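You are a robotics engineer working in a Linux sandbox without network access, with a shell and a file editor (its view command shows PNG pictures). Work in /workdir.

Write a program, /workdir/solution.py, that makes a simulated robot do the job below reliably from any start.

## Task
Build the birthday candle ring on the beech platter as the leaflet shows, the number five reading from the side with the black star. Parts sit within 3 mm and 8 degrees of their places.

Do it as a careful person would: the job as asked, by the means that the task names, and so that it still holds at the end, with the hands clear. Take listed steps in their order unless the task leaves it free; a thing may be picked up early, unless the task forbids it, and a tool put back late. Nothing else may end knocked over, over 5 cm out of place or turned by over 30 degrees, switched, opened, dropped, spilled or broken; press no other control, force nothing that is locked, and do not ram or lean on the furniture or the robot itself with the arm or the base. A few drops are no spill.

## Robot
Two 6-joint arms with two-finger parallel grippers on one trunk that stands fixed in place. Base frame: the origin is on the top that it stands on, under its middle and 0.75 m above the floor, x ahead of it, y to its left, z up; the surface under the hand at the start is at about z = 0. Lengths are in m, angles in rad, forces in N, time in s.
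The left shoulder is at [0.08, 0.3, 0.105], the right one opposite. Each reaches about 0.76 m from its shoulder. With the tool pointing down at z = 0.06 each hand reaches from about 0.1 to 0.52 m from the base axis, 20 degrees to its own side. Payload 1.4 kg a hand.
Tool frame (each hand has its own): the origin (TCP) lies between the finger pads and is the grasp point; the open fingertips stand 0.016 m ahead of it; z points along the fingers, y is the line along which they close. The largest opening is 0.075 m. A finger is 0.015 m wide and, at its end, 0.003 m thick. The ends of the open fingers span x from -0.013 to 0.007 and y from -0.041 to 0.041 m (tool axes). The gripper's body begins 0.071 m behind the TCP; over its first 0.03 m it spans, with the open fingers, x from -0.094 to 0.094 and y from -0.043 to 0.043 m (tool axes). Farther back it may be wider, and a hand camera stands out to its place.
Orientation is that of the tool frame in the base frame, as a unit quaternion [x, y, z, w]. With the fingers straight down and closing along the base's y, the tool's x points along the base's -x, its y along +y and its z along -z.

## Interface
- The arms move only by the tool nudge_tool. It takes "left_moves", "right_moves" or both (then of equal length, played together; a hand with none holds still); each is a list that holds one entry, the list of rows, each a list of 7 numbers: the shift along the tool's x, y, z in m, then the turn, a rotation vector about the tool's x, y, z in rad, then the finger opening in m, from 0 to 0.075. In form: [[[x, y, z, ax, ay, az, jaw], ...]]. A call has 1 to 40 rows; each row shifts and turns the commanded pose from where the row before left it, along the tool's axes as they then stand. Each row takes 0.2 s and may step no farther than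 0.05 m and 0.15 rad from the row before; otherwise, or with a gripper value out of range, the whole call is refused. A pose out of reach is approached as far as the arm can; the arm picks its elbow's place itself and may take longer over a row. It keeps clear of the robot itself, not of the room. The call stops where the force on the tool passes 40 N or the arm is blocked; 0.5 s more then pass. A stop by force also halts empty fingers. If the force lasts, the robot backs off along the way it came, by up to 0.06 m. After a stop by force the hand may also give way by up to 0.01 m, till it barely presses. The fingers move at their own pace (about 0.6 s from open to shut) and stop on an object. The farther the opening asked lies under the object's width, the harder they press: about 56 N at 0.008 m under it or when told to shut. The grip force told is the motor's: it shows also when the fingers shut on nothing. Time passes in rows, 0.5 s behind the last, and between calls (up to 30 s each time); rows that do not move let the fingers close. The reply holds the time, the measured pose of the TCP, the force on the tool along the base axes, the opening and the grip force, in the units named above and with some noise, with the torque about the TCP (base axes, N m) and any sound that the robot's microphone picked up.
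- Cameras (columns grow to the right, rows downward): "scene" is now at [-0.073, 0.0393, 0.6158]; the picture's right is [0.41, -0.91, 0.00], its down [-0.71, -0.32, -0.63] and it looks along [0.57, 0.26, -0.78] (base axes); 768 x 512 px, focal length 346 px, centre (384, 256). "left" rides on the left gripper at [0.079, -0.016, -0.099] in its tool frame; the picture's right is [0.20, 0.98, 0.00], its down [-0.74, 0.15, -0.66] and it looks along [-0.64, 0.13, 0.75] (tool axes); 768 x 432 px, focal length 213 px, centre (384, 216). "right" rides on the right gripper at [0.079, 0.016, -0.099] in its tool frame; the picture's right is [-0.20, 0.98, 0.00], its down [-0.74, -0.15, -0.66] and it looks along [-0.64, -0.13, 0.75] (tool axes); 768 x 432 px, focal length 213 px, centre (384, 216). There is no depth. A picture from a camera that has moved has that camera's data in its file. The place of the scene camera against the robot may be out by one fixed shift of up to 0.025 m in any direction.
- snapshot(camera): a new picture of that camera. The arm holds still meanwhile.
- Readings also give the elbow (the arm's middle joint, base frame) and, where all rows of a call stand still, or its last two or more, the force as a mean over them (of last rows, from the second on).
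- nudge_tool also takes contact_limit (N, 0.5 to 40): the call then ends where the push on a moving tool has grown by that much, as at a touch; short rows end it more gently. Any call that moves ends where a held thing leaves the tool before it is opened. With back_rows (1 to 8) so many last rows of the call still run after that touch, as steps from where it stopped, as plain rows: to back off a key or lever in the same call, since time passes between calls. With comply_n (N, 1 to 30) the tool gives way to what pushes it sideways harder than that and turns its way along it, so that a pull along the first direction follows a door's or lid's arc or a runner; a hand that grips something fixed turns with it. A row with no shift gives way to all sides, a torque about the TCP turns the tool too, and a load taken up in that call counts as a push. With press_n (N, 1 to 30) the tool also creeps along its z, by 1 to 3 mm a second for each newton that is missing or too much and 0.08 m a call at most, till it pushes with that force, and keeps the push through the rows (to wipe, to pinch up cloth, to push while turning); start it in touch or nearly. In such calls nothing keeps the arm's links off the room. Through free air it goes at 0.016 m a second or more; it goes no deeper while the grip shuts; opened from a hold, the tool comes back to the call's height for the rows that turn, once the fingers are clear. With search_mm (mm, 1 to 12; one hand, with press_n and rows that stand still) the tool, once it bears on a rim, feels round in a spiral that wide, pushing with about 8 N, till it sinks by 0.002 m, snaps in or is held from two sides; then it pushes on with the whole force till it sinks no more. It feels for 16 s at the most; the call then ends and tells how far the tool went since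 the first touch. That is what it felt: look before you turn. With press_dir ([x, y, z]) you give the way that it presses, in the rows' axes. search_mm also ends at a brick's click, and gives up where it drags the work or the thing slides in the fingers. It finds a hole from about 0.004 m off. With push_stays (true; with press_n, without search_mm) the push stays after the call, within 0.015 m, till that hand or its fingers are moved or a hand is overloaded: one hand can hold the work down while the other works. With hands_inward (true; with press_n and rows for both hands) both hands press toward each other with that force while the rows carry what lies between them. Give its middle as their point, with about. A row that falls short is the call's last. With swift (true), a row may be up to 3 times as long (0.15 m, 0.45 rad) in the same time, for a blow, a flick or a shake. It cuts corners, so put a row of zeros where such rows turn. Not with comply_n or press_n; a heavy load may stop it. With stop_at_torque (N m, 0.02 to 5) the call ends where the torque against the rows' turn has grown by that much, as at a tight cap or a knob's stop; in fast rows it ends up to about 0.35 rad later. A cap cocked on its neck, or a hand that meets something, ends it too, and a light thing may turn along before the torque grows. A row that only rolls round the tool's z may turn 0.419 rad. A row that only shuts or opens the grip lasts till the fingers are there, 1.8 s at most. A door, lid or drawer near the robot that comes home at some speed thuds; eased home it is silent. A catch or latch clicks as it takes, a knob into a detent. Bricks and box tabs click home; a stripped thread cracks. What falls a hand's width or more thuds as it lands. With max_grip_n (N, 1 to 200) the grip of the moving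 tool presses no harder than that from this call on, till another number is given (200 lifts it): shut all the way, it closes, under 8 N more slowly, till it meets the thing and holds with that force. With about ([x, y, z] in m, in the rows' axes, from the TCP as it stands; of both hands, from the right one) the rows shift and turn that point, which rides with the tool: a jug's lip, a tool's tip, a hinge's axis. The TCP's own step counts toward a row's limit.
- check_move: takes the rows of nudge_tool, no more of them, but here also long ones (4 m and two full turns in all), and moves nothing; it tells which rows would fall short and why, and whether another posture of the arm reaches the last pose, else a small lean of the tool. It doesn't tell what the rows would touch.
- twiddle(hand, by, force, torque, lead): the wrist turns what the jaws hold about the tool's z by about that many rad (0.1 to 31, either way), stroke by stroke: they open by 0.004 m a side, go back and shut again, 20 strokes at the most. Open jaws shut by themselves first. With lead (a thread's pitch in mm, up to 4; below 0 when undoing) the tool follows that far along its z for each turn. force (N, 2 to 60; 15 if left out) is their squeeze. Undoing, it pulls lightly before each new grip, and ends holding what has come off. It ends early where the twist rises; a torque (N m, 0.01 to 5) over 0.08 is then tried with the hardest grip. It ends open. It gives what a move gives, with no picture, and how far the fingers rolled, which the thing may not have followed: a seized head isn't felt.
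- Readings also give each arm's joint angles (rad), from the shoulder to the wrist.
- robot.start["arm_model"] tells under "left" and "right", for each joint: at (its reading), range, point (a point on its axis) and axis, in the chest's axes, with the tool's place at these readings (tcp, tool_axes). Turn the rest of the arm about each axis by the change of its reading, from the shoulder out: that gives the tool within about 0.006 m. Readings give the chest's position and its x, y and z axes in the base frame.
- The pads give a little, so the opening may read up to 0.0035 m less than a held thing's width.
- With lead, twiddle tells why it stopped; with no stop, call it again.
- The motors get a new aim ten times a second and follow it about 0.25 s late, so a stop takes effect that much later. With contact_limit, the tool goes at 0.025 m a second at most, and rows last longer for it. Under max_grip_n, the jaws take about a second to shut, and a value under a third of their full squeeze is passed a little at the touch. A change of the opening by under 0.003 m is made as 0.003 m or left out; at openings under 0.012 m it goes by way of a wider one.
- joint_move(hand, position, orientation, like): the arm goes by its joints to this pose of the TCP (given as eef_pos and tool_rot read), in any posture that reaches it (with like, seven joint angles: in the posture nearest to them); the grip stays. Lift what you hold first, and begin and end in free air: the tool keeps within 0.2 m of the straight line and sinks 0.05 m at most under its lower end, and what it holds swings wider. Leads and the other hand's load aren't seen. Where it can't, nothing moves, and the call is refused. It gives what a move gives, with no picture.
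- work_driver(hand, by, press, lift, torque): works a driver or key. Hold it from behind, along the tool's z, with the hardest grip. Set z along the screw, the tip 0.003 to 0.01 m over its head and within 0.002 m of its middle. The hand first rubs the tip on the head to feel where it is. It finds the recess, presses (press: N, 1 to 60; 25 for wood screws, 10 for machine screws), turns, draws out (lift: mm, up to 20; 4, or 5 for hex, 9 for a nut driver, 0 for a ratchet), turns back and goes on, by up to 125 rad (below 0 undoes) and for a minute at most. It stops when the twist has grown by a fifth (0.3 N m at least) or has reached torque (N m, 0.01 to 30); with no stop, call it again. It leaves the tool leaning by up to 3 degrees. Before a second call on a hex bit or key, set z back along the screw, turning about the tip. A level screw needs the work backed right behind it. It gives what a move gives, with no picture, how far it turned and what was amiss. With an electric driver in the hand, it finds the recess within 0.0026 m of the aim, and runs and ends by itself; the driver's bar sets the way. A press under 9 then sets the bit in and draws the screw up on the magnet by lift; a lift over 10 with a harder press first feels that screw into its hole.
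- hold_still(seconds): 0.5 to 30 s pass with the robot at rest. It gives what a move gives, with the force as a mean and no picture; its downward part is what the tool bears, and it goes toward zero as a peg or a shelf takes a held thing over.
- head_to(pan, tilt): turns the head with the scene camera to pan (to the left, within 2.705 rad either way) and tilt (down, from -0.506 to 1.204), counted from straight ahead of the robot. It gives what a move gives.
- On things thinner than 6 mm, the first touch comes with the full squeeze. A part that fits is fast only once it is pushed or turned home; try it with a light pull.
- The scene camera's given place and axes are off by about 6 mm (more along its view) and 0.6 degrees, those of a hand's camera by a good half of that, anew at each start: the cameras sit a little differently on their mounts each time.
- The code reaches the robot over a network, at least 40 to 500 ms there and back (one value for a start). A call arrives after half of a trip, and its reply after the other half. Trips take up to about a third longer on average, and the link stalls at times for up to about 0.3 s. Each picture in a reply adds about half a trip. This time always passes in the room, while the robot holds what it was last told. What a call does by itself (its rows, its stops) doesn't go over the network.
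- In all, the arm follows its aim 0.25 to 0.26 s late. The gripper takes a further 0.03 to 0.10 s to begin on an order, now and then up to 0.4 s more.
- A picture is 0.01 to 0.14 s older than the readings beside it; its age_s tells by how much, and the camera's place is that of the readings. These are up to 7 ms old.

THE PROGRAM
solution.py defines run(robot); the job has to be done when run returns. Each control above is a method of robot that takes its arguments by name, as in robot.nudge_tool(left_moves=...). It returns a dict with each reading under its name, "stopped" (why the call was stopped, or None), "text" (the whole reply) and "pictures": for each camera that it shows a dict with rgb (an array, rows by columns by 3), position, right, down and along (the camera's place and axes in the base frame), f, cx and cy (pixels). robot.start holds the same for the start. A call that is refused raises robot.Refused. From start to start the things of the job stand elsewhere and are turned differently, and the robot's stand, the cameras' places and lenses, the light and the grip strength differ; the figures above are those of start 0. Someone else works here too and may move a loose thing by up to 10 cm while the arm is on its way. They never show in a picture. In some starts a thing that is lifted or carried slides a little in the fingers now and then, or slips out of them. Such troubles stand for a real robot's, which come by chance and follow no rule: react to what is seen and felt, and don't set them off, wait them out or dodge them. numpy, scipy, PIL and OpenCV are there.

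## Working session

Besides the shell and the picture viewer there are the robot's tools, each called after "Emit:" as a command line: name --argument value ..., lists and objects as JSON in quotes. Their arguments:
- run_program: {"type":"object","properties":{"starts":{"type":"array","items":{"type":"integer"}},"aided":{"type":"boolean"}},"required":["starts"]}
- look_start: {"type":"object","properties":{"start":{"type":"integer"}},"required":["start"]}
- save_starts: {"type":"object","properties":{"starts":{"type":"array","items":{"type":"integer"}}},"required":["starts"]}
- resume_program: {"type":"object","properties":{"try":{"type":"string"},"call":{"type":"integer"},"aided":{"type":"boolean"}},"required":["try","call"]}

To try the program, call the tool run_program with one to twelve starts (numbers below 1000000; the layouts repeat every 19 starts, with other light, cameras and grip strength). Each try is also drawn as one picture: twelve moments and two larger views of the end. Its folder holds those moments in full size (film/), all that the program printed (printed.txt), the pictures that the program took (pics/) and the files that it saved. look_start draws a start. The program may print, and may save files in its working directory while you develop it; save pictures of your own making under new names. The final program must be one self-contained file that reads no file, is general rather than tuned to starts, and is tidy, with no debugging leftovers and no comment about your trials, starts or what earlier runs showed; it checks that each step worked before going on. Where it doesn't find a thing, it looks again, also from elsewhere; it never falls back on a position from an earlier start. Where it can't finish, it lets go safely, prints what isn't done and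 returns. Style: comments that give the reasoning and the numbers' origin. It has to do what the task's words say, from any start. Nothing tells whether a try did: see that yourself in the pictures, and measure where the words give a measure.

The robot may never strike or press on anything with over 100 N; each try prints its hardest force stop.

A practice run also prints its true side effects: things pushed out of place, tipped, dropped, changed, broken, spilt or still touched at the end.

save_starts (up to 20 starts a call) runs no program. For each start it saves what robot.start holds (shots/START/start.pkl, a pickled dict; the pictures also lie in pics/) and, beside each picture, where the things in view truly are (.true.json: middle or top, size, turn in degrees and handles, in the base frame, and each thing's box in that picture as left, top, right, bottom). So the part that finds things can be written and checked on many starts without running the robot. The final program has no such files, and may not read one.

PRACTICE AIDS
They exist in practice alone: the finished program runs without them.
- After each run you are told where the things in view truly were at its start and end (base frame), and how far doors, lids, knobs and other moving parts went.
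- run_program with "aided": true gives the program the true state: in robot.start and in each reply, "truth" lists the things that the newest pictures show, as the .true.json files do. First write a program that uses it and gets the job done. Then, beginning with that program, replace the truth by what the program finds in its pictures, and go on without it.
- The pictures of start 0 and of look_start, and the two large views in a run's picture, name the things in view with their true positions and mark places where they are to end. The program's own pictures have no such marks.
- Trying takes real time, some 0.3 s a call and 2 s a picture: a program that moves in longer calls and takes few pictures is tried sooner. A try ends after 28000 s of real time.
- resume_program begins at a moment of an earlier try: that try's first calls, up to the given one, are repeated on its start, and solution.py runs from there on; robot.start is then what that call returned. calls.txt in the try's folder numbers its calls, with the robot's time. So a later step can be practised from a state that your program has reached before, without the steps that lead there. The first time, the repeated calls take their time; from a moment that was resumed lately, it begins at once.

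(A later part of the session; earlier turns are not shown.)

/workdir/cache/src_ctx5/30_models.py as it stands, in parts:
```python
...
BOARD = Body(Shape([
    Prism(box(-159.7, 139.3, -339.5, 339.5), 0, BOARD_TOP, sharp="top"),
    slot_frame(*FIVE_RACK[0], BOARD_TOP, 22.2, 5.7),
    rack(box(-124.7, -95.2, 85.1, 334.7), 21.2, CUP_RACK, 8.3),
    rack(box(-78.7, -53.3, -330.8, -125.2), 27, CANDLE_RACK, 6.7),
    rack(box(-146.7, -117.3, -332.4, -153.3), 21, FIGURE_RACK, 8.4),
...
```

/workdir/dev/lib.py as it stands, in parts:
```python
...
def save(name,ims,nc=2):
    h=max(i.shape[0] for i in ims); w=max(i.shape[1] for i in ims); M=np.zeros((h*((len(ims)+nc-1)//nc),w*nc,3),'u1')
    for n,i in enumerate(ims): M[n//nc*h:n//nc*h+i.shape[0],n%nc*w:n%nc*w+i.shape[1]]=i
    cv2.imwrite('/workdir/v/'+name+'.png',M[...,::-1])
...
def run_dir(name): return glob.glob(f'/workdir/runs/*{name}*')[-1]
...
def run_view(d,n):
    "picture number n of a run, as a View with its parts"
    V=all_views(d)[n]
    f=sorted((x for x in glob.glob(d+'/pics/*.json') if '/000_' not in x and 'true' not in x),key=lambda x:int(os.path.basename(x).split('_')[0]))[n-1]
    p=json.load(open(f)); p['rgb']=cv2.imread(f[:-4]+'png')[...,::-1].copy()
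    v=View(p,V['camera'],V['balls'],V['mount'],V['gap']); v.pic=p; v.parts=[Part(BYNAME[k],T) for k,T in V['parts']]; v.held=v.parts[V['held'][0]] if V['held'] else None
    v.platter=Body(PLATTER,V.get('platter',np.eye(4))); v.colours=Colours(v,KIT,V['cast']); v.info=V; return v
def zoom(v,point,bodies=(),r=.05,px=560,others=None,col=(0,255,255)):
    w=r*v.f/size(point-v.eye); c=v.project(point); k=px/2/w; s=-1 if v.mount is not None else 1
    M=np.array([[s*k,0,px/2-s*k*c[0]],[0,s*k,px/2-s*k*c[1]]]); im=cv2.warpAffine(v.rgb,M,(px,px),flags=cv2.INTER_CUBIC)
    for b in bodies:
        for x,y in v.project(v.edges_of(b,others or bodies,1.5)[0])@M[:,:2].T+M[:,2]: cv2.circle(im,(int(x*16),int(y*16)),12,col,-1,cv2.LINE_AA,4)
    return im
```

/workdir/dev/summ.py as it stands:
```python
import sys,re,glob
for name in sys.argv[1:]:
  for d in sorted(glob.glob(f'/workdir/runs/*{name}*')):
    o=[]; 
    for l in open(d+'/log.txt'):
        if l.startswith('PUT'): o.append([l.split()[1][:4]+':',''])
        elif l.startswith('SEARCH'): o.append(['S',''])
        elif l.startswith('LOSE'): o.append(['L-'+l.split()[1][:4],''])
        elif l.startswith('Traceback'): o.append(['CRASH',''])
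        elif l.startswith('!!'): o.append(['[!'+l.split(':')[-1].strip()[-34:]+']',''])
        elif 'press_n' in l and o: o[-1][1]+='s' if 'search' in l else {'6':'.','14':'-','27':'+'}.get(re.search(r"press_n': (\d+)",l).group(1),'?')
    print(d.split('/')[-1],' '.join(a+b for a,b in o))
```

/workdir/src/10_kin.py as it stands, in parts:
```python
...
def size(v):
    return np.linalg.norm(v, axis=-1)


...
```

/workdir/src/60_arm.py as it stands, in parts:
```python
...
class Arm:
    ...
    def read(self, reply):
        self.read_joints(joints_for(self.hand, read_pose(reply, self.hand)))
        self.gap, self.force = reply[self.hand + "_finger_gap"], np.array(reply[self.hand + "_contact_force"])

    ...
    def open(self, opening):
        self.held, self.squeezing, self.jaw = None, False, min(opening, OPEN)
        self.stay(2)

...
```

```bash
cd /workdir; python3 dev/summ.py 014; grep -n "found\|TAKE\|!!\|seated\|LOSE" runs/014_start79/log.txt | cut -c1-200 | head -100
```

```text
014_start76 S red:.-.-...- yell:.- L-blue [!he blue quarter isn't where it was] S blue:.- gree:.- top:. top:. five:.- cup:.- cup:.- [!'t close on the cup as they should] cup:.- [!'t close on the cup as they should] [!'t close on the cup as they should] [!'t close on the cup as they should] [!'t close on the cup as they should] [!'t close on the cup as they should] [!'t close on the cup as they should] [!ngs lie otherwise than they seemed] [!ngs lie otherwise than they seemed] CRASH CRASH
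014_start78 S red:.- yell:.- blue:.- gree:..- five:.- cup:.- cup:.- cup:.- cup:.- cup:.- flow:.- tree:..- hear:.- cand:.- cand:.- cand:.-+ cand:.- cand:.- [!!! the ring is built]
014_start79 S red:.- yell:.- blue:.- gree:.- five:.- cup:.- cup:.- cup:.- top:. cup:.-+ top:. top:. cup:.- L-cup [!t isn't seen to stand as it should] S flow:.- tree:.- hear:.- cand:.-........- cand:.-+....-.-.... [!the candle doesn't go in] rack:.- cand:.-+ L-cup [!t -22.5 degrees isn't in its place] rack: rack: rack:. L-cand S L-cup top:. cup:.- L-cup [!t isn't seen to stand as it should] S [!the hands can't get at the cup] [!the hands can't get at the cup] [!the hands can't get at the cup] [!the hands can't get at the cup] [!the hands can't get at the cup] [!the hands can't get at the cup] [!the hands can't get at the cup] CRASH
014_start82 S red:.- yell:.- blue:.- gree:.- five:.- cup:.- cup:.- cup:.- cup: L-cup [!the cup has slipped out] S top:. cup:.- rack: [!rt can't be put down as it is held] top: rack:.- rack:.- rack:.- rack:.- rack:.- rack:.- rack:.- rack:.- rack:.- rack:.- rack:.- rack:.- [!andle in the cup at -157.5 degrees]
014_start83 S red:.- yell:.- blue:.- gree:.-- five:..- cup:.- cup:.- cup:.- top:. cup:.- [! right arm didn't get there (None)] [! right arm didn't get there (None)] [! right arm didn't get there (None)] [! right arm didn't get there (None)] [! right arm didn't get there (None)] [!the hand met something] [!'t close on the cup as they should] L-cup [!the cup isn't where it was] S L-cup [!the hands can't get at the cup] [!the hands can't get at the cup] [!the hands can't get at the cup] [!the hands can't get at the cup] [!the hands can't get at the cup] [!the hands can't get at the cup] [!the hands can't get at the cup] [!the hands can't get at the cup] [!the hands can't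 get at the cup] [!the hands can't get at the cup] CRASH
014_start87 S red:.- yell:.- L-blue [!he blue quarter isn't where it was] S rack:.- rack:.- rack:.- rack:.- rack:.- rack:.- rack:.- rack:.- rack:.- rack:.- [!andle in the cup at -157.5 degrees]
22:  found red quarter [  12.6 -235.1   20. ] tilt 0 yaw 0 sup 0.85 paint 0.93 None
23:  found yellow quarter [ 92.5 235.3  19.9] tilt 0 yaw 0 sup 0.84 paint 0.96 None
24:  found blue quarter [  92.5 -235.1   19.9] tilt 0 yaw 0 sup 0.94 paint 0.82 None
25:  found green quarter [ 12.5 235.   20. ] tilt 0 yaw -0 sup 0.89 paint 0.93 None
26:  found five [-219.7  192.    39. ] tilt 0 yaw 92 sup 0.75 paint 0.97 None
27:  found cup [-109.8  318.2   24.2] tilt 0 yaw 1 sup 0.92 paint 0.75 None
28:  found cup [-183.  116.   12.] tilt 90 yaw -5 sup 0.74 paint 0.87 None
29:  found cup [-162.2  371.4   11.9] tilt 90 yaw -51 sup 0.75 paint 0.89 None
30:  found cup [-136.9  217.    24.2] tilt 0 yaw 2 sup 0.85 paint 0.84 None
31:  found cup [161.7  31.2  11.9] tilt 90 yaw -3 sup 0.78 paint 0.71 None
32:  found flower [-132.1 -316.    36.1] tilt 0 yaw 0 sup 0.68 paint 0.67 None
33:  found tree [-132.  -242.9   37.1] tilt 0 yaw -179 sup 0.75 paint 0.72 None
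34:  found heart [  70.9 -136.    34.5] tilt 0 yaw 85 sup 0.77 paint 0.92 None
35:  found candle [ -65.9 -139.8   48.5] tilt 0 yaw 0 sup 0.79 paint 0.51 None
36:  found candle [ -65.9 -183.9   48.6] tilt 0 yaw -0 sup 0.66 paint 0.64 None
37:  found candle [ -66.1 -227.9   48.6] tilt 0 yaw -0 sup 0.81 paint 0.75 None
38:  found candle [ -66.  -272.    48.6] tilt 0 yaw -0 sup 0.84 paint 0.81 None
39:  found candle [ -66.  -316.    48.6] tilt 0 yaw -0 sup 0.86 paint 0.79 None
41:TAKE red quarter [  12.6 -235.1   20. ] -> red quarter left cost 1.4 tooltilt 15 spot [ 0.   0.  11.5] grip [ 7.  0. 10.] cpu 24
82:  seated red quarter True sup 0.83 n 356 [ 0.1  0.3 -0.5] [ 0.  -0.3  0.4]
83:TAKE yellow quarter [ 92.5 235.3  19.9] -> yellow quarter left cost 1.5 tooltilt 15 spot [ 0.   0.  11.5] grip [ 7.  0. 10.] cpu 27
128:  seated yellow quarter True sup 0.84 n 367 [ 0.4 -0.5  0.2] [-0.9 -0.6 -0.3]
129:TAKE blue quarter [  92.5 -235.1   19.9] -> blue quarter left cost 1.5 tooltilt 15 spot [ 0.   0.  11.5] grip [ 7.  0. 10.] cpu 29
167:  seated blue quarter True sup 0.84 n 350 [-0.2 -0.2 -0.1] [-0.5 -0.3  0.3]
168:TAKE green quarter [ 12.5 235.   20. ] -> green quarter left cost 1.4 tooltilt 15 spot [ 0.   0.  11.5] grip [ 7.  0. 10.] cpu 32
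218:  seated green quarter True sup 0.79 n 369 [0.5 0.3 0. ] [ 0.2 -0.2  0. ]
219:TAKE five [-219.7  192.    39. ] -> five left cost 1.4 tooltilt 0 spot [-2.   0.   8.5] grip [ 0.  0. 54.] cpu 35
253:  seated five True sup 0.67 n 164 [-0.6  0.2  0.8] [0.3 0.6 0.3]
254:TAKE cup [-136.9  217.    24.2] -> cup at 22.5 degrees left cost 0.6 tooltilt 0 spot [ 0.   0.  11.5] grip [ 0.   0.  19.5] cpu 39
296:  seated cup at 22.5 degrees True sup 0.89 n 113 [-0.2  0.1 -0.3] [-0.2  0.1  0. ]
297:TAKE cup [-109.8  318.2   24.2] -> cup at -22.5 degrees left cost 0.6 tooltilt 0 spot [ 0.   0.  11.5] grip [ 0.   0.  19.5] cpu 42
344:  seated cup at -22.5 degrees True sup 0.87 n 109 [ 0.2 -0.1 -0.9] [0.4 0.2 0. ]
345:TAKE cup [-183.  116.   12.] -> cup at 67.5 degrees left cost 3.9 tooltilt 38 spot [ 1.   0.  13.5] grip [ 0.   0.  19.5] cpu 45
405:  seated cup at 67.5 degrees True sup 0.62 n 86 [-0.1 -0.1  0.3] [-0.3 -0.   0. ]
406:TAKE cup [161.7  31.2  11.9] -> top left cost 9.7 tooltilt 15 spot [ 0.   0.  11.5] grip [ 0.   0.  19.5] cpu 52
438:TAKE cup [-68.9 248.6  23. ] -> cup at -67.5 degrees left cost 3.9 tooltilt 38 spot [ 1.   0.  13.5] grip [ 0.   0.  19.5] cpu 54
487:  seated cup at -67.5 degrees True sup 0.39 n 63 [-0.3 -0.1 -0.4] [-0.1  0.1  0. ]
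488:TAKE cup [-162.2  371.4   11.9] -> top left cost 13.4 tooltilt 37 spot [ 0.   0.  11.5] grip [ 0.   0.  19.5] cpu 60
521:TAKE cup [-65.9 251.1  21.1] -> top left cost 9.4 tooltilt 4 spot [ 0.   0.  11.5] grip [ 0.   0.  19.5] cpu 65
551:TAKE cup [-71.6 250.4  23. ] -> cup at -157.5 degrees left cost 3.9 tooltilt 45 spot [ 1.   0.  13.5] grip [ 0.   0.  19.5] cpu 68
589:  seated cup at -157.5 degrees False sup 0.54 n 107 [-0.8  2.   6.3] [ 2.5  1.7 -0. ]
590:LOSE cup [-75.4 -29.9  50.3] None
591:!! cup at -157.5 degrees: it isn't seen to stand as it should
601:  found cup [-73.7 -33.3  50.2] tilt 0 yaw 0 sup 0.68 paint 0.34 cup at -157.5 degrees
603:TAKE flower [-132.1 -316.    36.1] -> flower at 157.5 degrees left cost 0.9 tooltilt 0 spot [-2.   0.   8.5] grip [ 0.  0. 36.] cpu 74
644:  seated flower at 157.5 degrees True sup 0.67 n 120 [ 0.2  0.2 -0.7] [ 0.1 -0.1 -0.6]
645:TAKE tree [-132.  -242.9   37.1] -> tree at -112.5 degrees left cost 0.9 tooltilt 0 spot [-2.   0.   8.5] grip [ 0.  0. 36.] cpu 77
692:  seated tree at -112.5 degrees True sup 0.82 n 112 [-0.2  0.1 -0.3] [0.2 0.3 0.5]
693:TAKE heart [  70.9 -136.    34.5] -> heart at 112.5 degrees left cost 0.8 tooltilt 0 spot [-3.  0.  3.] grip [ 0.  0. 36.] cpu 80
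739:  seated heart at 112.5 degrees True sup 0.72 n 118 [-0.5 -0.  -1.2] [ 0.1 -0.1  0.2]
740:TAKE candle [ -66.1 -227.9   48.6] -> candle in the cup at 22.5 degrees left cost 0.8 tooltilt 15 spot [-3.  0.  3.] grip [ 0.  0. 38.] cpu 90
955:  seated candle in the cup at 22.5 degrees True sup 0.78 n 48 [ 0.2  0.  -0.6] [ 0.1 -0.   0. ]
956:TAKE candle [ -66.  -272.    48.6] -> candle in the cup at -22.5 degrees left cost 0.8 tooltilt 15 spot [-3.  0.  3.] grip [ 0.  0. 38.] cpu 109
1175:!! candle in the cup at -22.5 degrees: the candle doesn't go in
1216:TAKE candle [ -66.  -316.    48.6] -> candle in the cup at -22.5 degrees left cost 0.8 tooltilt 15 spot [-3.  0.  3.] grip [ 0.  0. 38.] cpu 136
1267:LOSE cup [ 80.9 -31.4  50.3] cup at -22.5 degrees
1270:!! candle in the cup at -22.5 degrees: the cup at -22.5 degrees isn't in its place
1277:LOSE candle [ 75.  -28.6 113.8] None
1282:LOSE cup [ 34.2 -77.2  50.3] cup at -67.5 degrees
1296:  found cup [ 180.3 -113.    12.5] tilt 71 yaw 78 sup 0.67 paint 0.92 None
1297:  found cup [ 87.  -34.5  65.7] tilt 158 yaw -73 sup 0.55 paint 0.37 None
1298:  found candle [146.1 -67.7  16.9] tilt 77 yaw -177 sup 0.84 paint 0.71 None
1300:TAKE cup [ 87.  -34.5  65.7] -> top left cost 12.9 tooltilt 40 spot [ 1.   0.  13.5] grip [ 0.   0.  19.5] cpu 170
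1334:TAKE cup [-70.  248.8  23. ] -> cup at -22.5 degrees left cost 3.8 tooltilt 52 spot [ 1.   0.  13.5] grip [ 0.   0.  19.5] cpu 173
1390:  seated cup at -22.5 degrees False sup 0.17 n 103 [-0.2  0.1  2.2] [ 0.2  0.3 -0. ]
1391:LOSE cup [ 80.1 -31.3  50.4] None
1392:!! cup at -22.5 degrees: it isn't seen to stand as it should
1402:  found cup [ 79.9 -19.9  60.3] tilt 180 yaw 176 sup 0.72 paint 0.61 None
1404:!! cup at -22.5 degrees: the hands can't get at the cup
1405:!! cup at -22.5 degrees: the hands can't get at the cup
1406:!! cup at -22.5 degrees: the hands can't get at the cup
1407:!! cup at -22.5 degrees: the hands can't get at the cup
1408:!! cup at -22.5 degrees: the hands can't get at the cup
1409:!! cup at -22.5 degrees: the hands can't get at the cup
1410:!! cup at -22.5 degrees: the hands can't get at the cup
```

```bash
cd /workdir; cat src/20_shapes.py; cat dev/chk2.py dev/chk3.py
```

```text
# ======================================================================================
# Shapes. Every solid is a union of prisms (flat outlines pulled along their z). One
# distance map per outline serves for hiding edges, for silhouettes and for clearances.
# ======================================================================================

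def circle(radius, x=0.0, y=0.0, start=0.0, end=360.0):
    count = int(max(40, 1.2 * radius) * abs(end - start) / 360) + 1
    a = np.radians(np.linspace(start, end, count, endpoint=abs(end - start) < 360))
    return np.c_[x + radius * np.cos(a), y + radius * np.sin(a)]


def box(x0, x1, y0, y1):
    return np.array([[x0, y0], [x1, y0], [x1, y1], [x0, y1]], float)


def along_loop(loop, spacing):
    """Evenly spaced points round a closed outline, and the number of the side that each lies on."""
    sides = np.roll(loop, -1, 0) - loop
    ends = np.cumsum(size(sides))
    run = np.arange(spacing / 2, ends[-1], spacing)
    k = np.searchsorted(ends, run)
    return loop[k] + sides[k] + unit(sides[k]) * (run - ends[k])[:, None], k


class Prism:
    """Outline, holes and heights are given in mm. sharp: which edges show in pictures.
    rounded: how far from bottom and top the edges show, where these are rounded off."""

    MARGIN = 0.02

    def __init__(self, outline, z0, z1, paint="wood", holes=(), frame=np.eye(4), sharp="top sides bottom", rounded=(0, 0)):
        self.loops = [self._wound(np.array(outline) * MM, 1)] + [self._wound(np.array(h) * MM, -1) for h in holes]
        self.low = np.r_[self.loops[0].min(0), z0 * MM]
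        self.high = np.r_[self.loops[0].max(0), z1 * MM]
        self.paint, self.frame, self.to_local, self.sharp = paint, frame, inv(frame), sharp
        self.rims = (z0 + rounded[0]) * MM, (z1 - rounded[1]) * MM
        self.box = np.sort(apply(frame, np.array([self.low, self.high])), 0)
        self.cell = 0.25 * MM if (self.high - self.low).max() < 0.25 else 0.5 * MM
        self.corner = self.low[:2] - self.MARGIN
        inside = np.zeros(np.ceil((self.high[:2] + self.MARGIN - self.corner) / self.cell).astype(int)[::-1], np.uint8)
        cv2.fillPoly(inside, [np.round((p - self.corner) / self.cell * 16).astype(np.int32) for p in self.loops], 1, shift=4)
        away, deep = (cv2.distanceTransform(m, cv2.DIST_L2, 5) for m in (1 - inside, inside))
        self.map = (away - deep + inside) * np.float32(self.cell)

    @staticmethod
    def _wound(loop, sense):
        following = np.roll(loop, -1, 0)
        area = (loop[:, 0] * following[:, 1] - loop[:, 1] * following[:, 0]).sum()
        return loop if area * sense > 0 else loop[::-1]

    def outline_distance(self, p):
        cells = (p[..., :2] - self.corner) / self.cell
        clipped = np.clip(cells, 0, np.array(self.map.shape[::-1]) - 1)
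        index = (clipped + 0.5).astype(int)
        return self.map[index[..., 1], index[..., 0]] + np.abs(cells - clipped).max(-1) * self.cell

    def distance(self, points):
        p = apply(self.to_local, points)
        a, b = self.outline_distance(p), np.maximum(self.low[2] - p[..., 2], p[..., 2] - self.high[2])
        return np.where((a > 0) & (b > 0), np.hypot(a, b), np.maximum(a, b))

    def blocks(self, eye, points, skin):
        """Which of the lines from the eye to the points run deeper than skin through the prism."""
        eye, ways = apply(self.to_local, eye), apply(self.to_local, points)
        ways -= eye
        ways[np.abs(ways) < 1e-9] = 1e-9
        low, high = np.r_[self.low[:2], self.rims[0]] + skin, np.r_[self.high[:2], self.rims[1]] - skin
        t0, t1 = (low - eye) / ways, (high - eye) / ways
        enter, leave = np.maximum(np.minimum(t0, t1).max(1), 0), np.minimum(np.maximum(t0, t1).min(1), 1)
        hit = (enter < leave) & (high[2] > low[2])
        if hit.any():
            t = enter[hit, None] + (leave - enter)[hit, None] * np.linspace(0, 1, 14)
            hit[hit] = self.outline_distance(eye + t[..., None] * ways[hit, None]).min(1) < -skin
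        return hit

    def skin(self, spacing):
        """Points all over the surface."""
        rims = [along_loop(loop, spacing)[0] for loop in self.loops] + [self.loops[0][::len(self.loops[0]) // 16 + 1]]
        grid = np.mgrid[self.low[0]:self.high[0]:spacing, self.low[1]:self.high[1]:spacing].reshape(2, -1).T
        heights = np.linspace(self.low[2], self.high[2], int((self.high[2] - self.low[2]) / spacing) + 2)
        layers = [(np.vstack(rims), heights), (grid[self.outline_distance(grid) < 0], heights[[0, -1]])]
        return apply(self.frame, np.vstack([np.c_[flat, np.full(len(flat), z)] for flat, zs in layers for z in zs]))

    def edges(self, spacing):
        """Rows of: point, direction, the normals of the two faces that meet there, 1 if they meet at a corner."""
        rows = []

        def add(points, direction, first, second, corner):
            columns = np.broadcast_arrays(points, direction, first, second)
            rows.append(np.c_[np.hstack(columns), np.full(len(points), corner)])

        z0, z1 = self.rims
        for loop in self.loops:
            along = unit(np.c_[np.roll(loop, -1, 0) - loop, np.zeros(len(loop))])
            outward = np.cross(along, UP)
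            flat, k = along_loop(loop, spacing)
            points = np.c_[flat, np.zeros(len(k))]
            if "top" in self.sharp:
                add(points + z1 * UP, along[k], UP, outward[k], 1)
            if "bottom" in self.sharp:
                add(points + z0 * UP, along[k], -UP, outward[k], 1)
            heights = np.arange(z0 + spacing / 2, z1, spacing)[:, None]
            for k, bend in enumerate(np.cross(np.roll(along, 1, 0), along)[:, 2]):
                if "sides" in self.sharp and bend > 0 and len(heights):
                    add(np.r_[loop[k], 0] + heights * UP, UP, outward[k - 1], outward[k], bend > 0.65)
        rows = np.vstack(rows) if rows else np.zeros((0, 13))
        rows[:, :12] = (rows[:, :12].reshape(-1, 3) @ self.frame[:3, :3].T).reshape(-1, 12)
        rows[:, :3] += self.frame[:3, 3]
        return rows


class Cone(Prism):
    """A candle's tip. Its edges are the cone's; as a solid it counts as a thin core."""

    def __init__(self, radius, z0, z1, paint):
        super().__init__(circle(radius / 4), z0, z1, paint)
        self.foot = np.insert(circle(radius), 2, z0, axis=1) * MM

    def edges(self, spacing):
        ways = self.high * UP - self.foot
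        normals = unit(np.cross(ways, np.roll(ways, -1, 0)))
        return np.vstack([np.c_[self.foot + t * ways, unit(ways), np.roll(normals, 1, 0), normals, 0 * ways[:, 0]]
                          for t in np.linspace(0.1, 0.65, 6)])


class Shape:
    def __init__(self, prisms, spacing=1 * MM):
        self.prisms = prisms
        rows = []
        for prism in prisms:
            edges = prism.edges(spacing)
            probe = edges[:, :3] + 0.3 * MM * (edges[:, 6:9] + edges[:, 9:12])
            for other in prisms:  # an edge inside a neighbour, or flush with it, doesn't show
                if other is not prism:
                    keep = other.distance(probe) > 0.38 * MM
                    edges, probe = edges[keep], probe[keep]
            rows.append(edges)
        rows = np.vstack(rows)
        self.points, self.directions, self.first, self.second = (rows[:, k:k + 3] for k in (0, 3, 6, 9))
        self.corner = rows[:, 12] > 0
        self.low, self.high = np.min([p.box[0] for p in prisms], 0), np.max([p.box[1] for p in prisms], 0)
        self.middle, self.radius = (self.low + self.high) / 2, size(self.high - self.low) / 2

    def distance(self, points, far=1.0):
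        """Distances from the surface (negative inside); those over `far` are not worked out."""
        distances = np.full(len(points), far)
        for prism in self.prisms:
            near = ((points > prism.box[0] - far) & (points < prism.box[1] + far)).all(1)
            distances[near] = np.minimum(distances[near], prism.distance(points[near]))
        return distances

    def blocks(self, eye, points, skin=0.35 * MM):
        ways = unit(points - eye)
        near = np.flatnonzero(size(np.cross(self.middle - eye, ways)) < self.radius + abs(skin))
        hidden = np.zeros(len(points), bool)
        for prism in self.prisms:
            if len(near):
                hit = prism.blocks(eye, points[near], skin)
                hidden[near[hit]] = True
                near = near[~hit]
        return hidden


class Hull:
    """A convex solid through the given corners (mm)."""

    def __init__(self, corners):
        self.planes = np.unique(ConvexHull(np.array(corners) * MM).equations.round(6), axis=0)

    def blocks(self, eye, points, margin):
        outside = self.planes[:, :3] @ eye + self.planes[:, 3] - margin
        rates = (points - eye) @ self.planes[:, :3].T
        crossing = -outside / np.where(np.abs(rates) < 1e-9, 1e-9, rates)
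        enter, leave = np.where(rates < 0, crossing, 0).max(1), np.where(rates >= 0, crossing, 1).min(1)
        return enter < np.minimum(leave, 1)


class Body:
    """A shape that stands somewhere."""

    def __init__(self, shape, T):
        self.shape, self.pose = shape, T

    @property
    def middle(self):
        return apply(self.pose, self.shape.middle)

    def distance(self, points, far=1.0):
        return self.shape.distance(apply(inv(self.pose), points), far)

    def blocks(self, eye, points):
        to_local = inv(self.pose)
        return self.shape.blocks(apply(to_local, eye), apply(to_local, points))
exec(open('/workdir/dev/lib.py').read())
import re
D=pickle.load(open('runs/015_start76/chk.pkl','rb')); S=[]
for d in D:
    t=d['reply']['text']
    if t.startswith('REFUSED'): continue
    m=re.search(r'short: row ([\d, ]+)\(row \d+: (.*?);',t); bad=set(map(int,m[1].split(','))) if m else set()
    for k,q in enumerate(d['qs']):
        r=k+1
        if r not in bad: S.append((d['hand'],q,1,''))
        elif r-1 not in bad: S.append((d['hand'],q,0,m[2] if r==min(bad) else '?'))
cell=Cell(Replay(19)); cell.floor=-1
for a in cell.arms: a.calibration.state[:]=0; a.calibration.slack=0
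def feats(hand,q):
    a=cell.arms[hand=='right']; links,h=a.balls(q[None],.035); n=len(PALM_BALLS)+1
    ol,oh=a.other.balls(a.other.q,OPEN)
    G=dict(fing=h[:,:-n],rail=h[:,-n:-n+9],mot=h[:,-n+9:-n+12],cam=h[:,-4:],wrist=links[3],fore=links[2])
    O=dict(col=links[0],upper=links[1],ocol=ol[0],oupper=ol[1],ofore=ol[2])
    f={g+'-'+o:float(pair_clearance(G[g],O[o])[0]) for g in G for o in O if not (g=='fore' and o in('col','upper'))}
    for g in G: f[g+'-pole']=float((size(G[g][0,:,:2]-(-.01,0))-G[g][0,:,3]).min()-.065)
    return f
if __name__=='__main__':
  for hand in HANDS:
    P=[feats(h,q) for h,q,ok,_ in S if h==hand and ok]; N=[(feats(h,q),w,q) for h,q,ok,w in S if h==hand and not ok]
    print(hand,len(P),len(N)); lo={k:min(p[k] for p in P) for k in P[0]}
    print(' min of OK:',{k:round(v*1e3) for k,v in lo.items() if v<.07})
    for f,w,q in N[:45]:
        print('  ',w[-10:].ljust(10),' '.join('%s %d'%(k,v*1e3) for k,v in sorted(f.items(),key=lambda x:x[1])[:4]),'r%.0f z%.0f'%(size((tool_pose(hand,q)[:3,3]-ARM_BASE['left'])[:2])*1e3,tool_pose(hand,q)[2,3]*1e3))
__name__='x'; exec(open('/workdir/dev/chk2.py').read())
import collections
def own(f): return min(v for k,v in f.items() if not k.endswith('pole'))
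for hand in HANDS:
    P=np.array([own(feats(h,q)) for h,q,ok,_ in S if h==hand and ok])*1e3
    N=[(feats(h,q),w,q) for h,q,ok,w in S if h==hand and not ok and 'shoulder' not in w]
    Nv=np.array([own(f) for f,_,_ in N])*1e3
    b=[-50,-10,-5,0,5,10,15,20,25,30,40,99]; print(hand,'bins',b,'\n ok ',np.histogram(P,b)[0],'\n bad',np.histogram(Nv,b)[0])
    for f,w,q in N:
        if own(f)>.009:
            T=tool_pose(hand,q); k=min((k for k in f if not k.endswith('pole')),key=f.get)
            print('  ',w[-6:].ljust(6),k,round(f[k]*1e3),'q',q,'tcp',(T[:3,3]-(.06,.3,0))*1e3,'cam',((T@MOUNT[hand])[:3,3]-(.06,.3,0))*1e3,'tilt %.0f'%(180-tilt_of(T)/DEG))
```

```bash
cd /workdir; sed -n 740,860p runs/014_start79/log.txt | cut -c1-210
```

```text
TAKE candle [ -66.1 -227.9   48.6] -> candle in the cup at 22.5 degrees left cost 0.8 tooltilt 15 spot [-3.  0.  3.] grip [ 0.  0. 38.] cpu 90
   c484 t945 l rows36  tool[ -67.4 -224.1  110.6] gap23.2 F[ 2.3 -2.5  2.7]  
  look c485 p111 sup0.59 n955 blur0.96 trim [-0.3  1.1 -0.1] [-0.1 -0.1  0.1] cpu0.3 
  easure candle [ 0.4  0.3 -0.1] [-0.1 -0.2 -0. ] sup 0.77 0.77 0.80 0.78 0.77 0.77 0.79 0.78 n 53 at [ -66.  -227.6   11. ] tilt 0.0
   c486 t947 l rows1  tool[ -67.6 -222.8  110.1] gap23.2 F[ 2.  -3.6  1.5]  
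   c487 t950 l rows12 {'contact_limit': 10} tool[ -66.3 -224.    52.8] gap23.2 F[ 0.2 -0.6  2.6]  
   c488 t952 l rows3 {'max_grip_n': 35} tool[ -66.4 -223.8   52.6] gap10.7 F[-0.4 -0.9 -0.2]  
  look c489 p112 sup0.63 n914 blur0.95 trim [ 0.   0.3 -0.3] [ 0.2  0.1 -0.1] cpu0.2 
  STAND   candle [0.7 0.1 0. ] [-0.  -0.  -0.5] sup 0.76 0.85 n 10 at [ -65.3 -227.5   11. ] tilt 0.0
   c490 t956 l rows5  tool[ -66.  -225.5   76.5] foot[ -65.5 -228.    34.9] gap10.7 F[-1.3  0.5 -2.7]  
PUT candle in the cup at 22.5 degrees [77.1 32.7 49.1] rim 63.1
   c491 t960 l rows19  tool[ 74.5  35.4 117.7] foot[76.7 33.9 76. ] gap10.7 F[1.7 0.1 2.2]  
  look c492 p113 sup0.57 n1649 blur1.01 trim [-0.5  1.9 -0.3] [-0.1  0.  -0.1] cpu0.3 
  air   candle [ 2.2 -1.3 -0.3] [-1.3 -2.3  0. ] sup 0.57 0.92 n 44 at [78.5 34.7 74.2] tilt 2.7
  easure_carrier cup [ 0.8 -0.5  0. ] [ 0.  -0.  -0.1] sup 0.58 0.90 n 90 at [77.9 32.3 37.1] tilt 0.0
   c493 t965 l rows10  tool[ 73.4  32.5 116.8] foot[76.8 32.5 74.6] gap10.7 F[2.1 1.  1.6]  
  look c494 p114 sup0.55 n1414 blur0.95 trim [-0.1  1.  -0.4] [ 0.1 -0.1 -0. ] cpu0.3 
  air   candle [-0.   0.1 -0. ] [0.1 0.  0. ] sup 0.82 0.82 n 41 at [77.6 33.5 74. ] tilt 0.3
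  easure_carrier cup [0.1 0.2 0. ] [-0.  -0.   0.1] sup 0.55 0.93 n 82 at [78.1 32.5 37.1] tilt 0.0
   c495 t967 l rows1  tool[ 74.9  33.7 116.2] foot[78.4 33.9 74. ] gap10.7 F[2.5 1.  0.7]  
   c496 t968 l rows1  tool[ 75.3  32.6 116.1] foot[78.6 32.7 74. ] gap10.7 F[4.2 1.8 0.9]  
   c497 t970 l rows2 {'contact_limit': 10} tool[ 74.2  32.1 108.5] foot[77.2 32.  66.3] gap10.7 F[-5.2 -2.8 -1.6]  
   c498 t971 l rows1  tool[ 75.4  32.6 107.3] foot[78.6 32.6 65.1] gap10.7 F[-4.3 -1.1 -2.7]  
   c499 t972 l rows1  tool[ 75.   32.5 106.9] foot[78.1 32.6 64.7] gap10.7 F[-0.1 -0.2 -1. ]  
  look c500 p115 sup0.55 n1487 blur0.96 trim [-0.2  1.4 -0.3] [ 0.1 -0.1  0.1] cpu0.4 
  air   candle [0. 0. 0.] [ 0. -0.  0.] sup 0.85 0.85 n 41 at [78.4 32.8 64.5] tilt 0.2
  easure_carrier cup [0.  0.1 0. ] [-0.   0.   0.1] sup 0.53 0.84 n 82 at [78.1 32.6 37.1] tilt 0.0
  PUSH off(tool x,y) 0.25 0.22 h 15.3 rot [-0.1  0.2  0.2]
   c501 t976 l rows8 {'press_n': 6} tool[ 73.8  32.9 103. ] foot[77.2 33.1 60.9] gap10.7 F[ 2.7  0.3 11.9]  
  look c502 p116 sup0.56 n1494 blur0.96 trim [0.1 1.4 0.4] [ 0.1 -0.1  0.1] cpu0.2 
  easure_carrier cup [-0.   0.1  0. ] [-0.  0.  0.] sup 0.54 0.81 n 82 at [78.1 32.7 37.1] tilt 0.0
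  STAND   candle [-0.1 -0.  -0. ] [ 0.  0. -0.] sup 0.83 0.83 n 27 at [77.9 32.8 61.6] tilt 0.2
   c503 t979 l rows5 {'press_n': 14} tool[ 74.1  32.9 103.1] foot[77.5 33.  60.9] gap10.7 F[ 1.3  0.5 16. ]  
   c504 t981 l rows1  tool[ 74.4  33.1 104.2] foot[77.7 33.2 62. ] gap10.7 F[-5.1 -1.1  2.5]  
  PUSHED False off(tool x,y) -0.36 0.55 h 12.8 rot [ 0.1 -0.2  0.3]
   c505 t982 l rows1  tool[ 75.2  33.3 104.5] foot[78.4 33.4 62.4] gap10.7 F[-1.8 -0.1 -0.4]  
   c506 t984 l rows1  tool[ 75.2  33.4 105.2] foot[78.4 33.5 63.1] gap10.7 F[-4.6 -1.7 -2.5]  
   c507 t985 l rows1  tool[ 75.6  33.2 106.8] foot[78.9 33.3 64.7] gap10.7 F[-5.9 -1.2 -2.2]  
   c508 t986 l rows1  tool[ 74.9  32.6 106.7] foot[78.  32.6 64.6] gap10.7 F[ 0.9  0.1 -0.1]  
  look c509 p117 sup0.56 n1491 blur0.96 trim [ 0.1  1.1 -0.7] [0.1 0.  0.1] cpu0.3 
  air   candle [0.1 0.  0. ] [-0. -0.  0.] sup 0.87 0.87 n 41 at [78.4 31.7 63.6] tilt 0.3
  easure_carrier cup [0.2 0.1 0. ] [ 0. -0.  0.] sup 0.54 0.82 n 83 at [78.3 32.8 37.1] tilt 0.0
   c510 t988 l rows1  tool[ 74.7  32.2 106.3] foot[77.7 32.1 64.1] gap10.7 F[-1.9 -1.2 -3.2]  
   c511 t990 l rows1  tool[ 74.9  32.6 107.2] foot[78.  32.6 65. ] gap10.7 F[-2.8 -1.2 -2. ]  
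   c512 t991 l rows1  tool[ 74.9  32.4 107.2] foot[78.  32.4 65. ] gap10.7 F[ 0.5 -0.2  1. ]  
   c513 t992 l rows1  tool[ 74.9  32.5 107.2] foot[78.  32.5 65. ] gap10.7 F[ 1.1 -1.3  1. ]  
   c514 t993 l rows1  tool[ 74.4  32.6 106.2] foot[77.6 32.7 64. ] gap10.7 F[2.6 0.8 0. ]  
   c515 t995 l rows1  tool[ 75.2  32.7 106.3] foot[78.5 32.8 64.1] gap10.7 F[0.4 0.6 0.4]  
  look c516 p118 sup0.56 n1475 blur0.96 trim [ 0.1  1.3 -0.5] [0.1 0.1 0.1] cpu0.2 
  air   candle [ 0. -0.  0.] [ 0. -0. -0.] sup 0.87 0.87 n 41 at [79.1 32.6 64.5] tilt 0.2
  easure_carrier cup [-0. -0.  0.] [-0. -0.  0.] sup 0.55 0.87 n 86 at [78.3 32.8 37.1] tilt 0.0
   c517 t997 l rows1  tool[ 75.2  32.9 106.4] foot[78.5 33.  64.2] gap10.7 F[ 0.  -0.3  0. ]  
   c518 t998 l rows1  tool[ 75.   32.8 106.1] foot[78.2 32.8 64. ] gap10.7 F[5.3 1.6 1.1]  
  look c519 p119 sup0.56 n1467 blur0.96 trim [ 0.2  1.6 -0.6] [0.  0.1 0.2] cpu0.3 
  air   candle [0. 0. 0.] [ 0. -0.  0.] sup 0.86 0.86 n 41 at [78.4 33.  64.3] tilt 0.2
  easure_carrier cup [ 0.1 -0.   0. ] [-0. -0.  0.] sup 0.54 0.86 n 77 at [78.4 32.8 37.1] tilt 0.0
  PUSH off(tool x,y) 0.06 0.18 h 15.2 rot [-0.2  0.2  0.1]
   c520 t1002 l rows8 {'press_n': 6} tool[ 74.6  33.2 103. ] foot[77.6 33.2 60.9] gap10.7 F[3.3 0.2 8.6]  
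  look c521 p120 sup0.57 n1520 blur0.96 trim [0.3 1.4 0. ] [0.  0.  0.2] cpu0.4 
  easure_carrier cup [ 0. -0.  0.] [-0.  0.  0.] sup 0.55 0.83 n 81 at [78.4 32.7 37.1] tilt 0.0
  STAND   candle [-0.2 -0.  -0. ] [-0.   0.1 -0. ] sup 0.81 0.81 n 25 at [77.7 32.9 61.6] tilt 0.3
   c522 t1004 l rows1  tool[ 74.7  33.2 103.8] foot[77.6 33.2 61.7] gap10.7 F[-1.7 -0.7  3. ]  
  PUSHED False off(tool x,y) -0.79 0.40 h 12.5 rot [-0.1  0.2  0. ]
   c523 t1006 l rows1  tool[ 75.4  33.2 106.2] foot[78.4 33.2 64. ] gap10.7 F[-0.3  0.8  0.2]  
   c524 t1008 l rows1  tool[ 75.3  32.1 106.6] foot[78.3 32.1 64.4] gap10.7 F[-2.8 -0.3 -2.3]  
  look c525 p121 sup0.56 n1470 blur0.97 trim [ 0.3  0.6 -0.9] [ 0.   0.1 -0. ] cpu0.3 
  air   candle [0.1 0.  0. ] [ 0. -0. -0.] sup 0.84 0.85 n 39 at [78.6 31.6 64.1] tilt 0.2
  easure_carrier cup [0.1 0.1 0. ] [ 0. -0. -0.] sup 0.55 0.83 n 80 at [78.5 32.8 37.1] tilt 0.0
   c526 t1010 l rows1  tool[ 75.   31.9 106.8] foot[78.  32.1 64.6] gap10.7 F[2.  0.2 2.2]  
   c527 t1011 l rows1  tool[ 74.9  32.4 106.4] foot[77.8 32.3 64.3] gap10.7 F[-2.4 -0.4 -0.2]  
   c528 t1012 l rows1  tool[ 74.3  32.4 106.3] foot[77.3 32.5 64.2] gap10.7 F[4.5 2.4 1.5]  
   c529 t1014 l rows1  tool[ 75.4  32.6 107.6] foot[78.5 32.6 65.5] gap10.7 F[0.6 0.5 0.2]  
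  look c530 p122 sup0.57 n1464 blur0.96 trim [ 0.3  0.8 -0.7] [0.  0.1 0.1] cpu0.4 
  air   candle [-0. -0.  0.] [-0.  0.  0.] sup 0.83 0.83 n 40 at [79.1 32.7 65.6] tilt 0.2
  easure_carrier cup [0. 0. 0.] [0. 0. 0.] sup 0.55 0.85 n 86 at [78.5 32.8 37.1] tilt 0.0
   c531 t1016 l rows1  tool[ 75.4  32.5 106.8] foot[78.6 32.6 64.7] gap10.7 F[-1.   0.4 -0.4]  
  look c532 p123 sup0.57 n1481 blur0.96 trim [ 0.5  0.9 -0.6] [0.1 0.1 0.1] cpu0.3 
  air   candle [ 0. -0.  0.] [ 0. -0.  0.] sup 0.84 0.84 n 40 at [79.  32.3 65. ] tilt 0.1
  easure_carrier cup [ 0.1 -0.1  0. ] [-0. -0. -0.] sup 0.55 0.85 n 86 at [78.6 32.7 37.1] tilt 0.0
  PUSH off(tool x,y) 0.36 -0.51 h 15.9 rot [-0.  -0.1  0. ]
   c533 t1020 l rows8 {'press_n': 6} tool[ 75.4  32.4 102.8] foot[78.7 32.5 60.7] gap10.7 F[1.4 0.5 9.2]  
  look c534 p124 sup0.57 n1482 blur0.95 trim [0.8 0.7 0.3] [ 0.1 -0.  -0. ] cpu0.3 
  easure_carrier cup [ 0.1 -0.1  0. ] [ 0.  0. -0.] sup 0.56 0.83 n 84 at [78.7 32.7 37.1] tilt 0.0
  STAND   candle [ 0.1 -0.   0. ] [-0. -0. -0.] sup 0.85 0.84 n 30 at [79.4 32.1 61.7] tilt 0.4
   c535 t1022 l rows1  tool[ 76.1  31.9 103.9] foot[79.5 32.1 61.8] gap10.7 F[-5.2 -0.6  1.1]  
  PUSHED False off(tool x,y) 0.79 -0.54 h 12.7 rot [ 0.2 -0.4 -0.1]
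   c536 t1024 l rows1  tool[ 76.9  31.5 105.3] foot[80.2 31.5 63.2] gap10.7 F[-6.   0.4 -2.4]  
   c537 t1025 l rows1  tool[ 75.6  33.4 106.5] foot[78.7 33.6 64.4] gap10.7 F[1.6 0.4 0.8]  
   c538 t1027 l rows1  tool[ 75.6  33.4 106.5] foot[78.7 33.6 64.4] gap10.7 F[0.9 0.3 0.3]  
   c539 t1028 l rows1  tool[ 75.6  33.2 106.5] foot[78.8 33.2 64.4] gap10.7 F[0.3 1.2 0.4]  
  look c540 p125 sup0.58 n1484 blur0.96 trim [ 0.5  1.5 -0.5] [0.  0.1 0.1] cpu0.3 
  air   candle [-0.  0.  0.] [ 0.  0. -0.] sup 0.82 0.82 n 41 at [78.9 34.  64.1] tilt 0.2
  easure_carrier cup [0.1 0.1 0. ] [0. 0. 0.] sup 0.55 0.81 n 86 at [78.8 32.8 37.1] tilt 0.0
   c541 t1030 l rows1  tool[ 75.7  33.4 106.3] foot[78.8 33.4 64.2] gap10.7 F[-1.4  0.2 -2.1]  
   c542 t1032 l rows1  tool[ 75.   33.2 107.1] foot[78.1 33.2 64.9] gap10.7 F[-1.2 -0.4  0.2]  
   c543 t1033 l rows1  tool[ 76.5  33.2 107.3] foot[79.7 33.2 65.2] gap10.7 F[-4.5 -0.8 -1.6]  
   c544 t1034 l rows1  tool[ 76.4  33.5 107.3] foot[79.5 33.7 65.2] gap10.7 F[-0.5 -0.2  0.8]  
   c545 t1036 l rows1  tool[ 75.2  32.7 106.4] foot[78.3 32.9 64.3] gap10.7 F[-1.3  1.1 -0.6]  
   c546 t1037 l rows1  tool[ 75.5  33.6 106.8] foot[78.6 33.6 64.7] gap10.7 F[-1.7 -0.8 -0.8]  
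  look c547 p126 sup0.58 n1487 blur0.96 trim [ 0.6  1.3 -0.6] [0.  0.1 0.1] cpu0.3 
  air   candle [0. 0. 0.] [ 0. -0.  0.] sup 0.84 0.84 n 41 at [78.8 33.4 64.7] tilt 0.2
  easure_carrier cup [ 0. -0.  0.] [0. 0. 0.] sup 0.55 0.83 n 85 at [78.9 32.8 37.1] tilt 0.0
  PUSH off(tool x,y) -0.05 0.54 h 15.6 rot [-0.2  0.   0.4]
   c548 t1041 l rows8 {'press_n': 6} tool[ 75.   33.3 102.8] foot[78.2 33.3 60.7] gap10.7 F[1.2 0.9 8.1]  
  look c549 p127 sup0.58 n1491 blur0.96 trim [0.6 1.3 0.2] [0.1 0.  0.1] cpu0.3 
  easure_carrier cup [ 0.1 -0.1  0. ] [ 0.  0. -0.] sup 0.55 0.84 n 79 at [78.9 32.7 37.1] tilt 0.0
  STAND   candle [-0.1  0.  -0. ] [ 0.  0. -0.] sup 0.81 0.81 n 27 at [78.5 33.3 61.7] tilt 0.1
   c550 t1043 l rows1  tool[ 75.4  33.4 103.9] foot[78.4 33.4 61.8] gap10.7 F[-5.3 -0.3  0.1]  
  PUSHED False off(tool x,y) -0.51 0.66 h 12.7 rot [-0.1 -0.   0.4]
   c551 t1044 l rows1  tool[ 75.4  33.3 104.9] foot[78.5 33.3 62.8] gap10.7 F[-2.3 -1.5 -1.6]  
   c552 t1046 l rows1  tool[ 75.9  33.4 105.8] foot[79.  33.5 63.7] gap10.7 F[2.8 2.1 0.5]  
   c553 t1047 l rows1  tool[ 75.   33.  106.6] foot[78.1 33.1 64.5] gap10.7 F[ 2.9  1.6 -0.1]  
   c554 t1049 l rows1  tool[ 74.7  32.7 107.1] foot[77.8 32.7 65. ] gap10.7 F[0.2 0.4 0.8]  
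   c555 t1050 l rows1  tool[ 74.7  32.7 107.1] foot[77.8 32.7 65. ] gap10.7 F[ 0.8 -0.8  0.8]  
   c556 t1051 l rows1  tool[ 74.8  32.3 107.1] foot[77.8 32.3 65. ] gap10.7 F[-1.   0.1  0.1]  
   c557 t1052 l rows1  tool[ 75.   31.9 106.9] foot[78.  31.9 64.8] gap10.7 F[-2.6  0.  -1.5]  
  look c558 p128 sup0.59 n1499 blur0.96 trim [ 0.7  1.  -0.6] [0.1 0.1 0. ] cpu0.4 
  air   candle [0. 0. 0.] [ 0. -0.  0.] sup 0.85 0.85 n 39 at [78.8 31.5 64.1] tilt 0.1
  easure_carrier cup [0.2 0.1 0. ] [ 0.  0. -0.] sup 0.55 0.84 n 76 at [79.1 32.8 37.1] tilt 0.0
   c559 t1055 l rows1  tool[ 75.8  31.7 106.2] foot[78.9 31.7 64.1] gap10.7 F[ 0.6 -0.2  0.6]  
   c560 t1056 l rows1  tool[ 75.4  32.6 106.1] foot[78.4 32.6 64. ] gap10.7 F[0.  0.  0.1]  
```

```bash
cd /workdir; sed -n 860,1175p runs/014_start79/log.txt | grep "PUSH\|carrier\|TAKE\|seated" | cut -c1-150 | awk '/PUSH/{print last; print; next}{last=$0}' | head -90; cat > dev/z1.py <<'E'
exec(open('/workdir/dev/lib.py').read())
d=run_dir('014_start79'); ims=[]
for n in (115,116):
    v=run_view(d,n); B=[BOARD,v.platter,*v.parts]; p=np.array([.078,.033,.06])
    near=[b for b in v.parts if size(b.middle-p)<.06]
    ims+=[zoom(v,p,[],r=.035),zoom(v,p,near,r=.035,others=B)]
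save('a',ims)
E
python3 dev/z1.py
```

```text
  easure_carrier cup [0.1 0.  0. ] [ 0.  0. -0.] sup 0.55 0.90 n 88 at [79.2 32.8 37.1] tilt 0.0
  PUSH off(tool x,y) -0.30 -0.23 h 15.1 rot [-0.1  0.   0.1]
  easure_carrier cup [-0.  -0.1  0. ] [ 0.  0. -0.] sup 0.55 0.85 n 75 at [79.2 32.7 37.1] tilt 0.0
  PUSHED False off(tool x,y) -1.24 -0.22 h 12.7 rot [-0.1 -0.1  0. ]
  easure_carrier cup [0. 0. 0.] [ 0.  0. -0.] sup 0.55 0.87 n 84 at [79.2 32.8 37.1] tilt 0.0
  PUSH off(tool x,y) 0.57 -0.97 h 15.9 rot [-0.1  0.2 -0. ]
  easure_carrier cup [ 0.1 -0.   0. ] [0. 0. 0.] sup 0.55 0.84 n 78 at [79.3 32.8 37.1] tilt 0.0
  PUSHED False off(tool x,y) -0.40 -0.80 h 12.8 rot [-0.1  0.1 -0.1]
  easure_carrier cup [0. 0. 0.] [ 0.  0. -0.] sup 0.55 0.83 n 85 at [79.4 32.8 37.1] tilt 0.0
  PUSH off(tool x,y) -0.23 1.24 h 15.4 rot [ 0.  -0.1  0.1]
  easure_carrier cup [ 0. -0.  0.] [ 0.  0. -0.] sup 0.55 0.86 n 80 at [79.4 32.8 37.1] tilt 0.0
  PUSHED False off(tool x,y) -1.13 1.62 h 12.8 rot [ 0.2 -0.1  0.1]
  easure_carrier cup [0.1 0.1 0. ] [0. 0. 0.] sup 0.54 0.83 n 79 at [79.5 32.9 37.1] tilt 0.0
  PUSH off(tool x,y) -0.11 -1.18 h 14.9 rot [-0.1  0.1  0.1]
  easure_carrier cup [ 0. -0.  0.] [ 0.  0. -0.] sup 0.56 0.85 n 79 at [79.5 32.8 37.1] tilt 0.0
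  PUSHED False off(tool x,y) -0.61 -0.83 h 12.9 rot [ 0.  -0.1  0.2]
  easure_carrier cup [0.1 0.  0. ] [0. 0. 0.] sup 0.55 0.90 n 80 at [79.6 32.9 37.1] tilt 0.0
  PUSH off(tool x,y) 1.48 -0.61 h 15.6 rot [-0.  -0.  -0.1]
  easure_carrier cup [0.1 0.  0. ] [0. 0. 0.] sup 0.55 0.90 n 80 at [79.6 32.9 37.1] tilt 0.0
  PUSHED True off(tool x,y) 1.20 -0.73 h -2.0 rot [ 0.1 -0.2 -0.2]
  easure_carrier cup [0. 0. 0.] [0. 0. 0.] sup 0.60 0.72 n 88 at [ 80.3 -31.3  37.2] tilt 0.0
  PUSH off(tool x,y) 0.34 -0.42 h 15.7 rot [-0.2 -0.1  0.1]
  easure_carrier cup [0. 0. 0.] [0. 0. 0.] sup 0.60 0.72 n 88 at [ 80.3 -31.3  37.2] tilt 0.0
  PUSHED False off(tool x,y) 2.04 0.30 h 9.2 rot [ 0.  -0.6  0.1]
  easure_carrier cup [-0.1 -0.   0. ] [ 0.  0. -0.] sup 0.59 0.77 n 86 at [ 80.2 -31.4  37.2] tilt 0.0
  PUSH off(tool x,y) 0.32 0.09 h 16.2 rot [ 0.1 -0.1 -0. ]
  easure_carrier cup [-0.1 -0.1  0. ] [-0.  0. -0.] sup 0.59 0.69 n 84 at [ 80.1 -31.4  37.2] tilt 0.0
  PUSHED False off(tool x,y) 0.82 0.11 h 13.0 rot [ 0.1 -0.5 -0. ]
  easure_carrier cup [ 0.2 -0.   0. ] [-0. -0.  0.] sup 0.59 0.78 n 88 at [ 80.4 -31.4  37.2] tilt 0.0
  PUSH off(tool x,y) 0.10 -0.46 h 14.9 rot [ 0.1 -0.1 -0.2]
  easure_carrier cup [-0.  0.  0.] [ 0. -0.  0.] sup 0.59 0.75 n 77 at [ 80.3 -31.4  37.2] tilt 0.0
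  PUSHED False off(tool x,y) -0.35 -0.38 h 13.1 rot [ 0.1 -0.4 -0.2]
  easure_carrier cup [0.2 0.1 0. ] [-0.  0.  0.] sup 0.59 0.74 n 85 at [ 80.5 -31.3  37.2] tilt 0.0
  PUSH off(tool x,y) 0.02 0.24 h 14.9 rot [-0.   0.2  0. ]
  easure_carrier cup [-0.  -0.1  0. ] [ 0.  0. -0.] sup 0.59 0.83 n 74 at [ 80.5 -31.4  37.2] tilt 0.0
  PUSHED False off(tool x,y) -1.23 0.51 h 13.1 rot [0.1 0.2 0. ]
  easure_carrier cup [0.1 0.1 0. ] [0. 0. 0.] sup 0.60 0.76 n 89 at [ 80.7 -31.3  37.2] tilt 0.0
  PUSH off(tool x,y) -0.60 0.15 h 15.4 rot [-0.   0.1  0.1]
  easure_carrier cup [-0.1 -0.1  0. ] [-0. -0. -0.] sup 0.59 0.72 n 93 at [ 80.6 -31.4  37.2] tilt 0.0
  PUSHED False off(tool x,y) 0.23 0.55 h 12.7 rot [ 0.2 -0.6 -0.1]
  easure_carrier cup [ 0.3 -0.   0. ] [ 0.  0. -0.] sup 0.59 0.74 n 88 at [ 80.9 -31.4  37.2] tilt 0.0
  PUSH off(tool x,y) 0.42 -0.34 h 14.6 rot [-0.2  0.2  0.1]
  easure_carrier cup [-0.1 -0.1  0. ] [-0.  0. -0.] sup 0.59 0.73 n 83 at [ 80.8 -31.5  37.2] tilt 0.0
  PUSHED False off(tool x,y) 0.63 -0.28 h 12.4 rot [-0.2 -0.3  0.1]
  easure_carrier cup [-0.  0.  0.] [-0.  0.  0.] sup 0.60 0.80 n 87 at [ 81.  -31.5  37.2] tilt 0.0
  PUSH off(tool x,y) -0.09 1.28 h 15.7 rot [-0.   0.   0.1]
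  easure_carrier cup [-0. -0.  0.] [-0.  0. -0.] sup 0.59 0.80 n 84 at [ 81.  -31.5  37.2] tilt 0.0
  PUSHED False off(tool x,y) -0.51 1.50 h 13.2 rot [ 0.  -0.1  0.1]
  easure_carrier cup [ 0.2 -0.   0. ] [0. 0. 0.] sup 0.59 0.80 n 80 at [ 81.2 -31.5  37.2] tilt 0.0
  PUSH off(tool x,y) -0.72 -0.77 h 15.6 rot [-0.1  0.   0.3]
  easure_carrier cup [-0.  0.  0.] [ 0.  0. -0.] sup 0.58 0.81 n 73 at [ 81.2 -31.5  37.2] tilt 0.0
  PUSHED False off(tool x,y) -1.28 -0.27 h 13.0 rot [-0.  -0.1  0.2]
  easure_carrier cup [-0.  0.  0.] [ 0.  0. -0.] sup 0.59 0.79 n 88 at [ 81.2 -31.5  37.2] tilt 0.0
  PUSH off(tool x,y) 1.53 0.40 h 15.6 rot [-0.   0.2 -0. ]
  easure_carrier cup [ 0. -0.  0.] [0. 0. 0.] sup 0.59 0.76 n 86 at [ 81.2 -31.5  37.2] tilt 0.0
  PUSHED False off(tool x,y) 1.62 0.62 h 11.3 rot [ 0.1 -0.3  0. ]
  easure_carrier cup [-0.1  0.1  0. ] [ 0.  0. -0.] sup 0.60 0.83 n 84 at [ 80.5 -31.1  37.2] tilt 0.0
  PUSH off(tool x,y) -0.78 0.08 h 15.2 rot [-0. -0.  0.]
  easure_carrier cup [-0.  -0.1  0. ] [ 0.  0. -0.] sup 0.59 0.82 n 80 at [ 80.5 -31.2  37.2] tilt 0.0
  PUSHED False off(tool x,y) -0.68 0.96 h 13.0 rot [ 0.1 -0.1  0.2]
```

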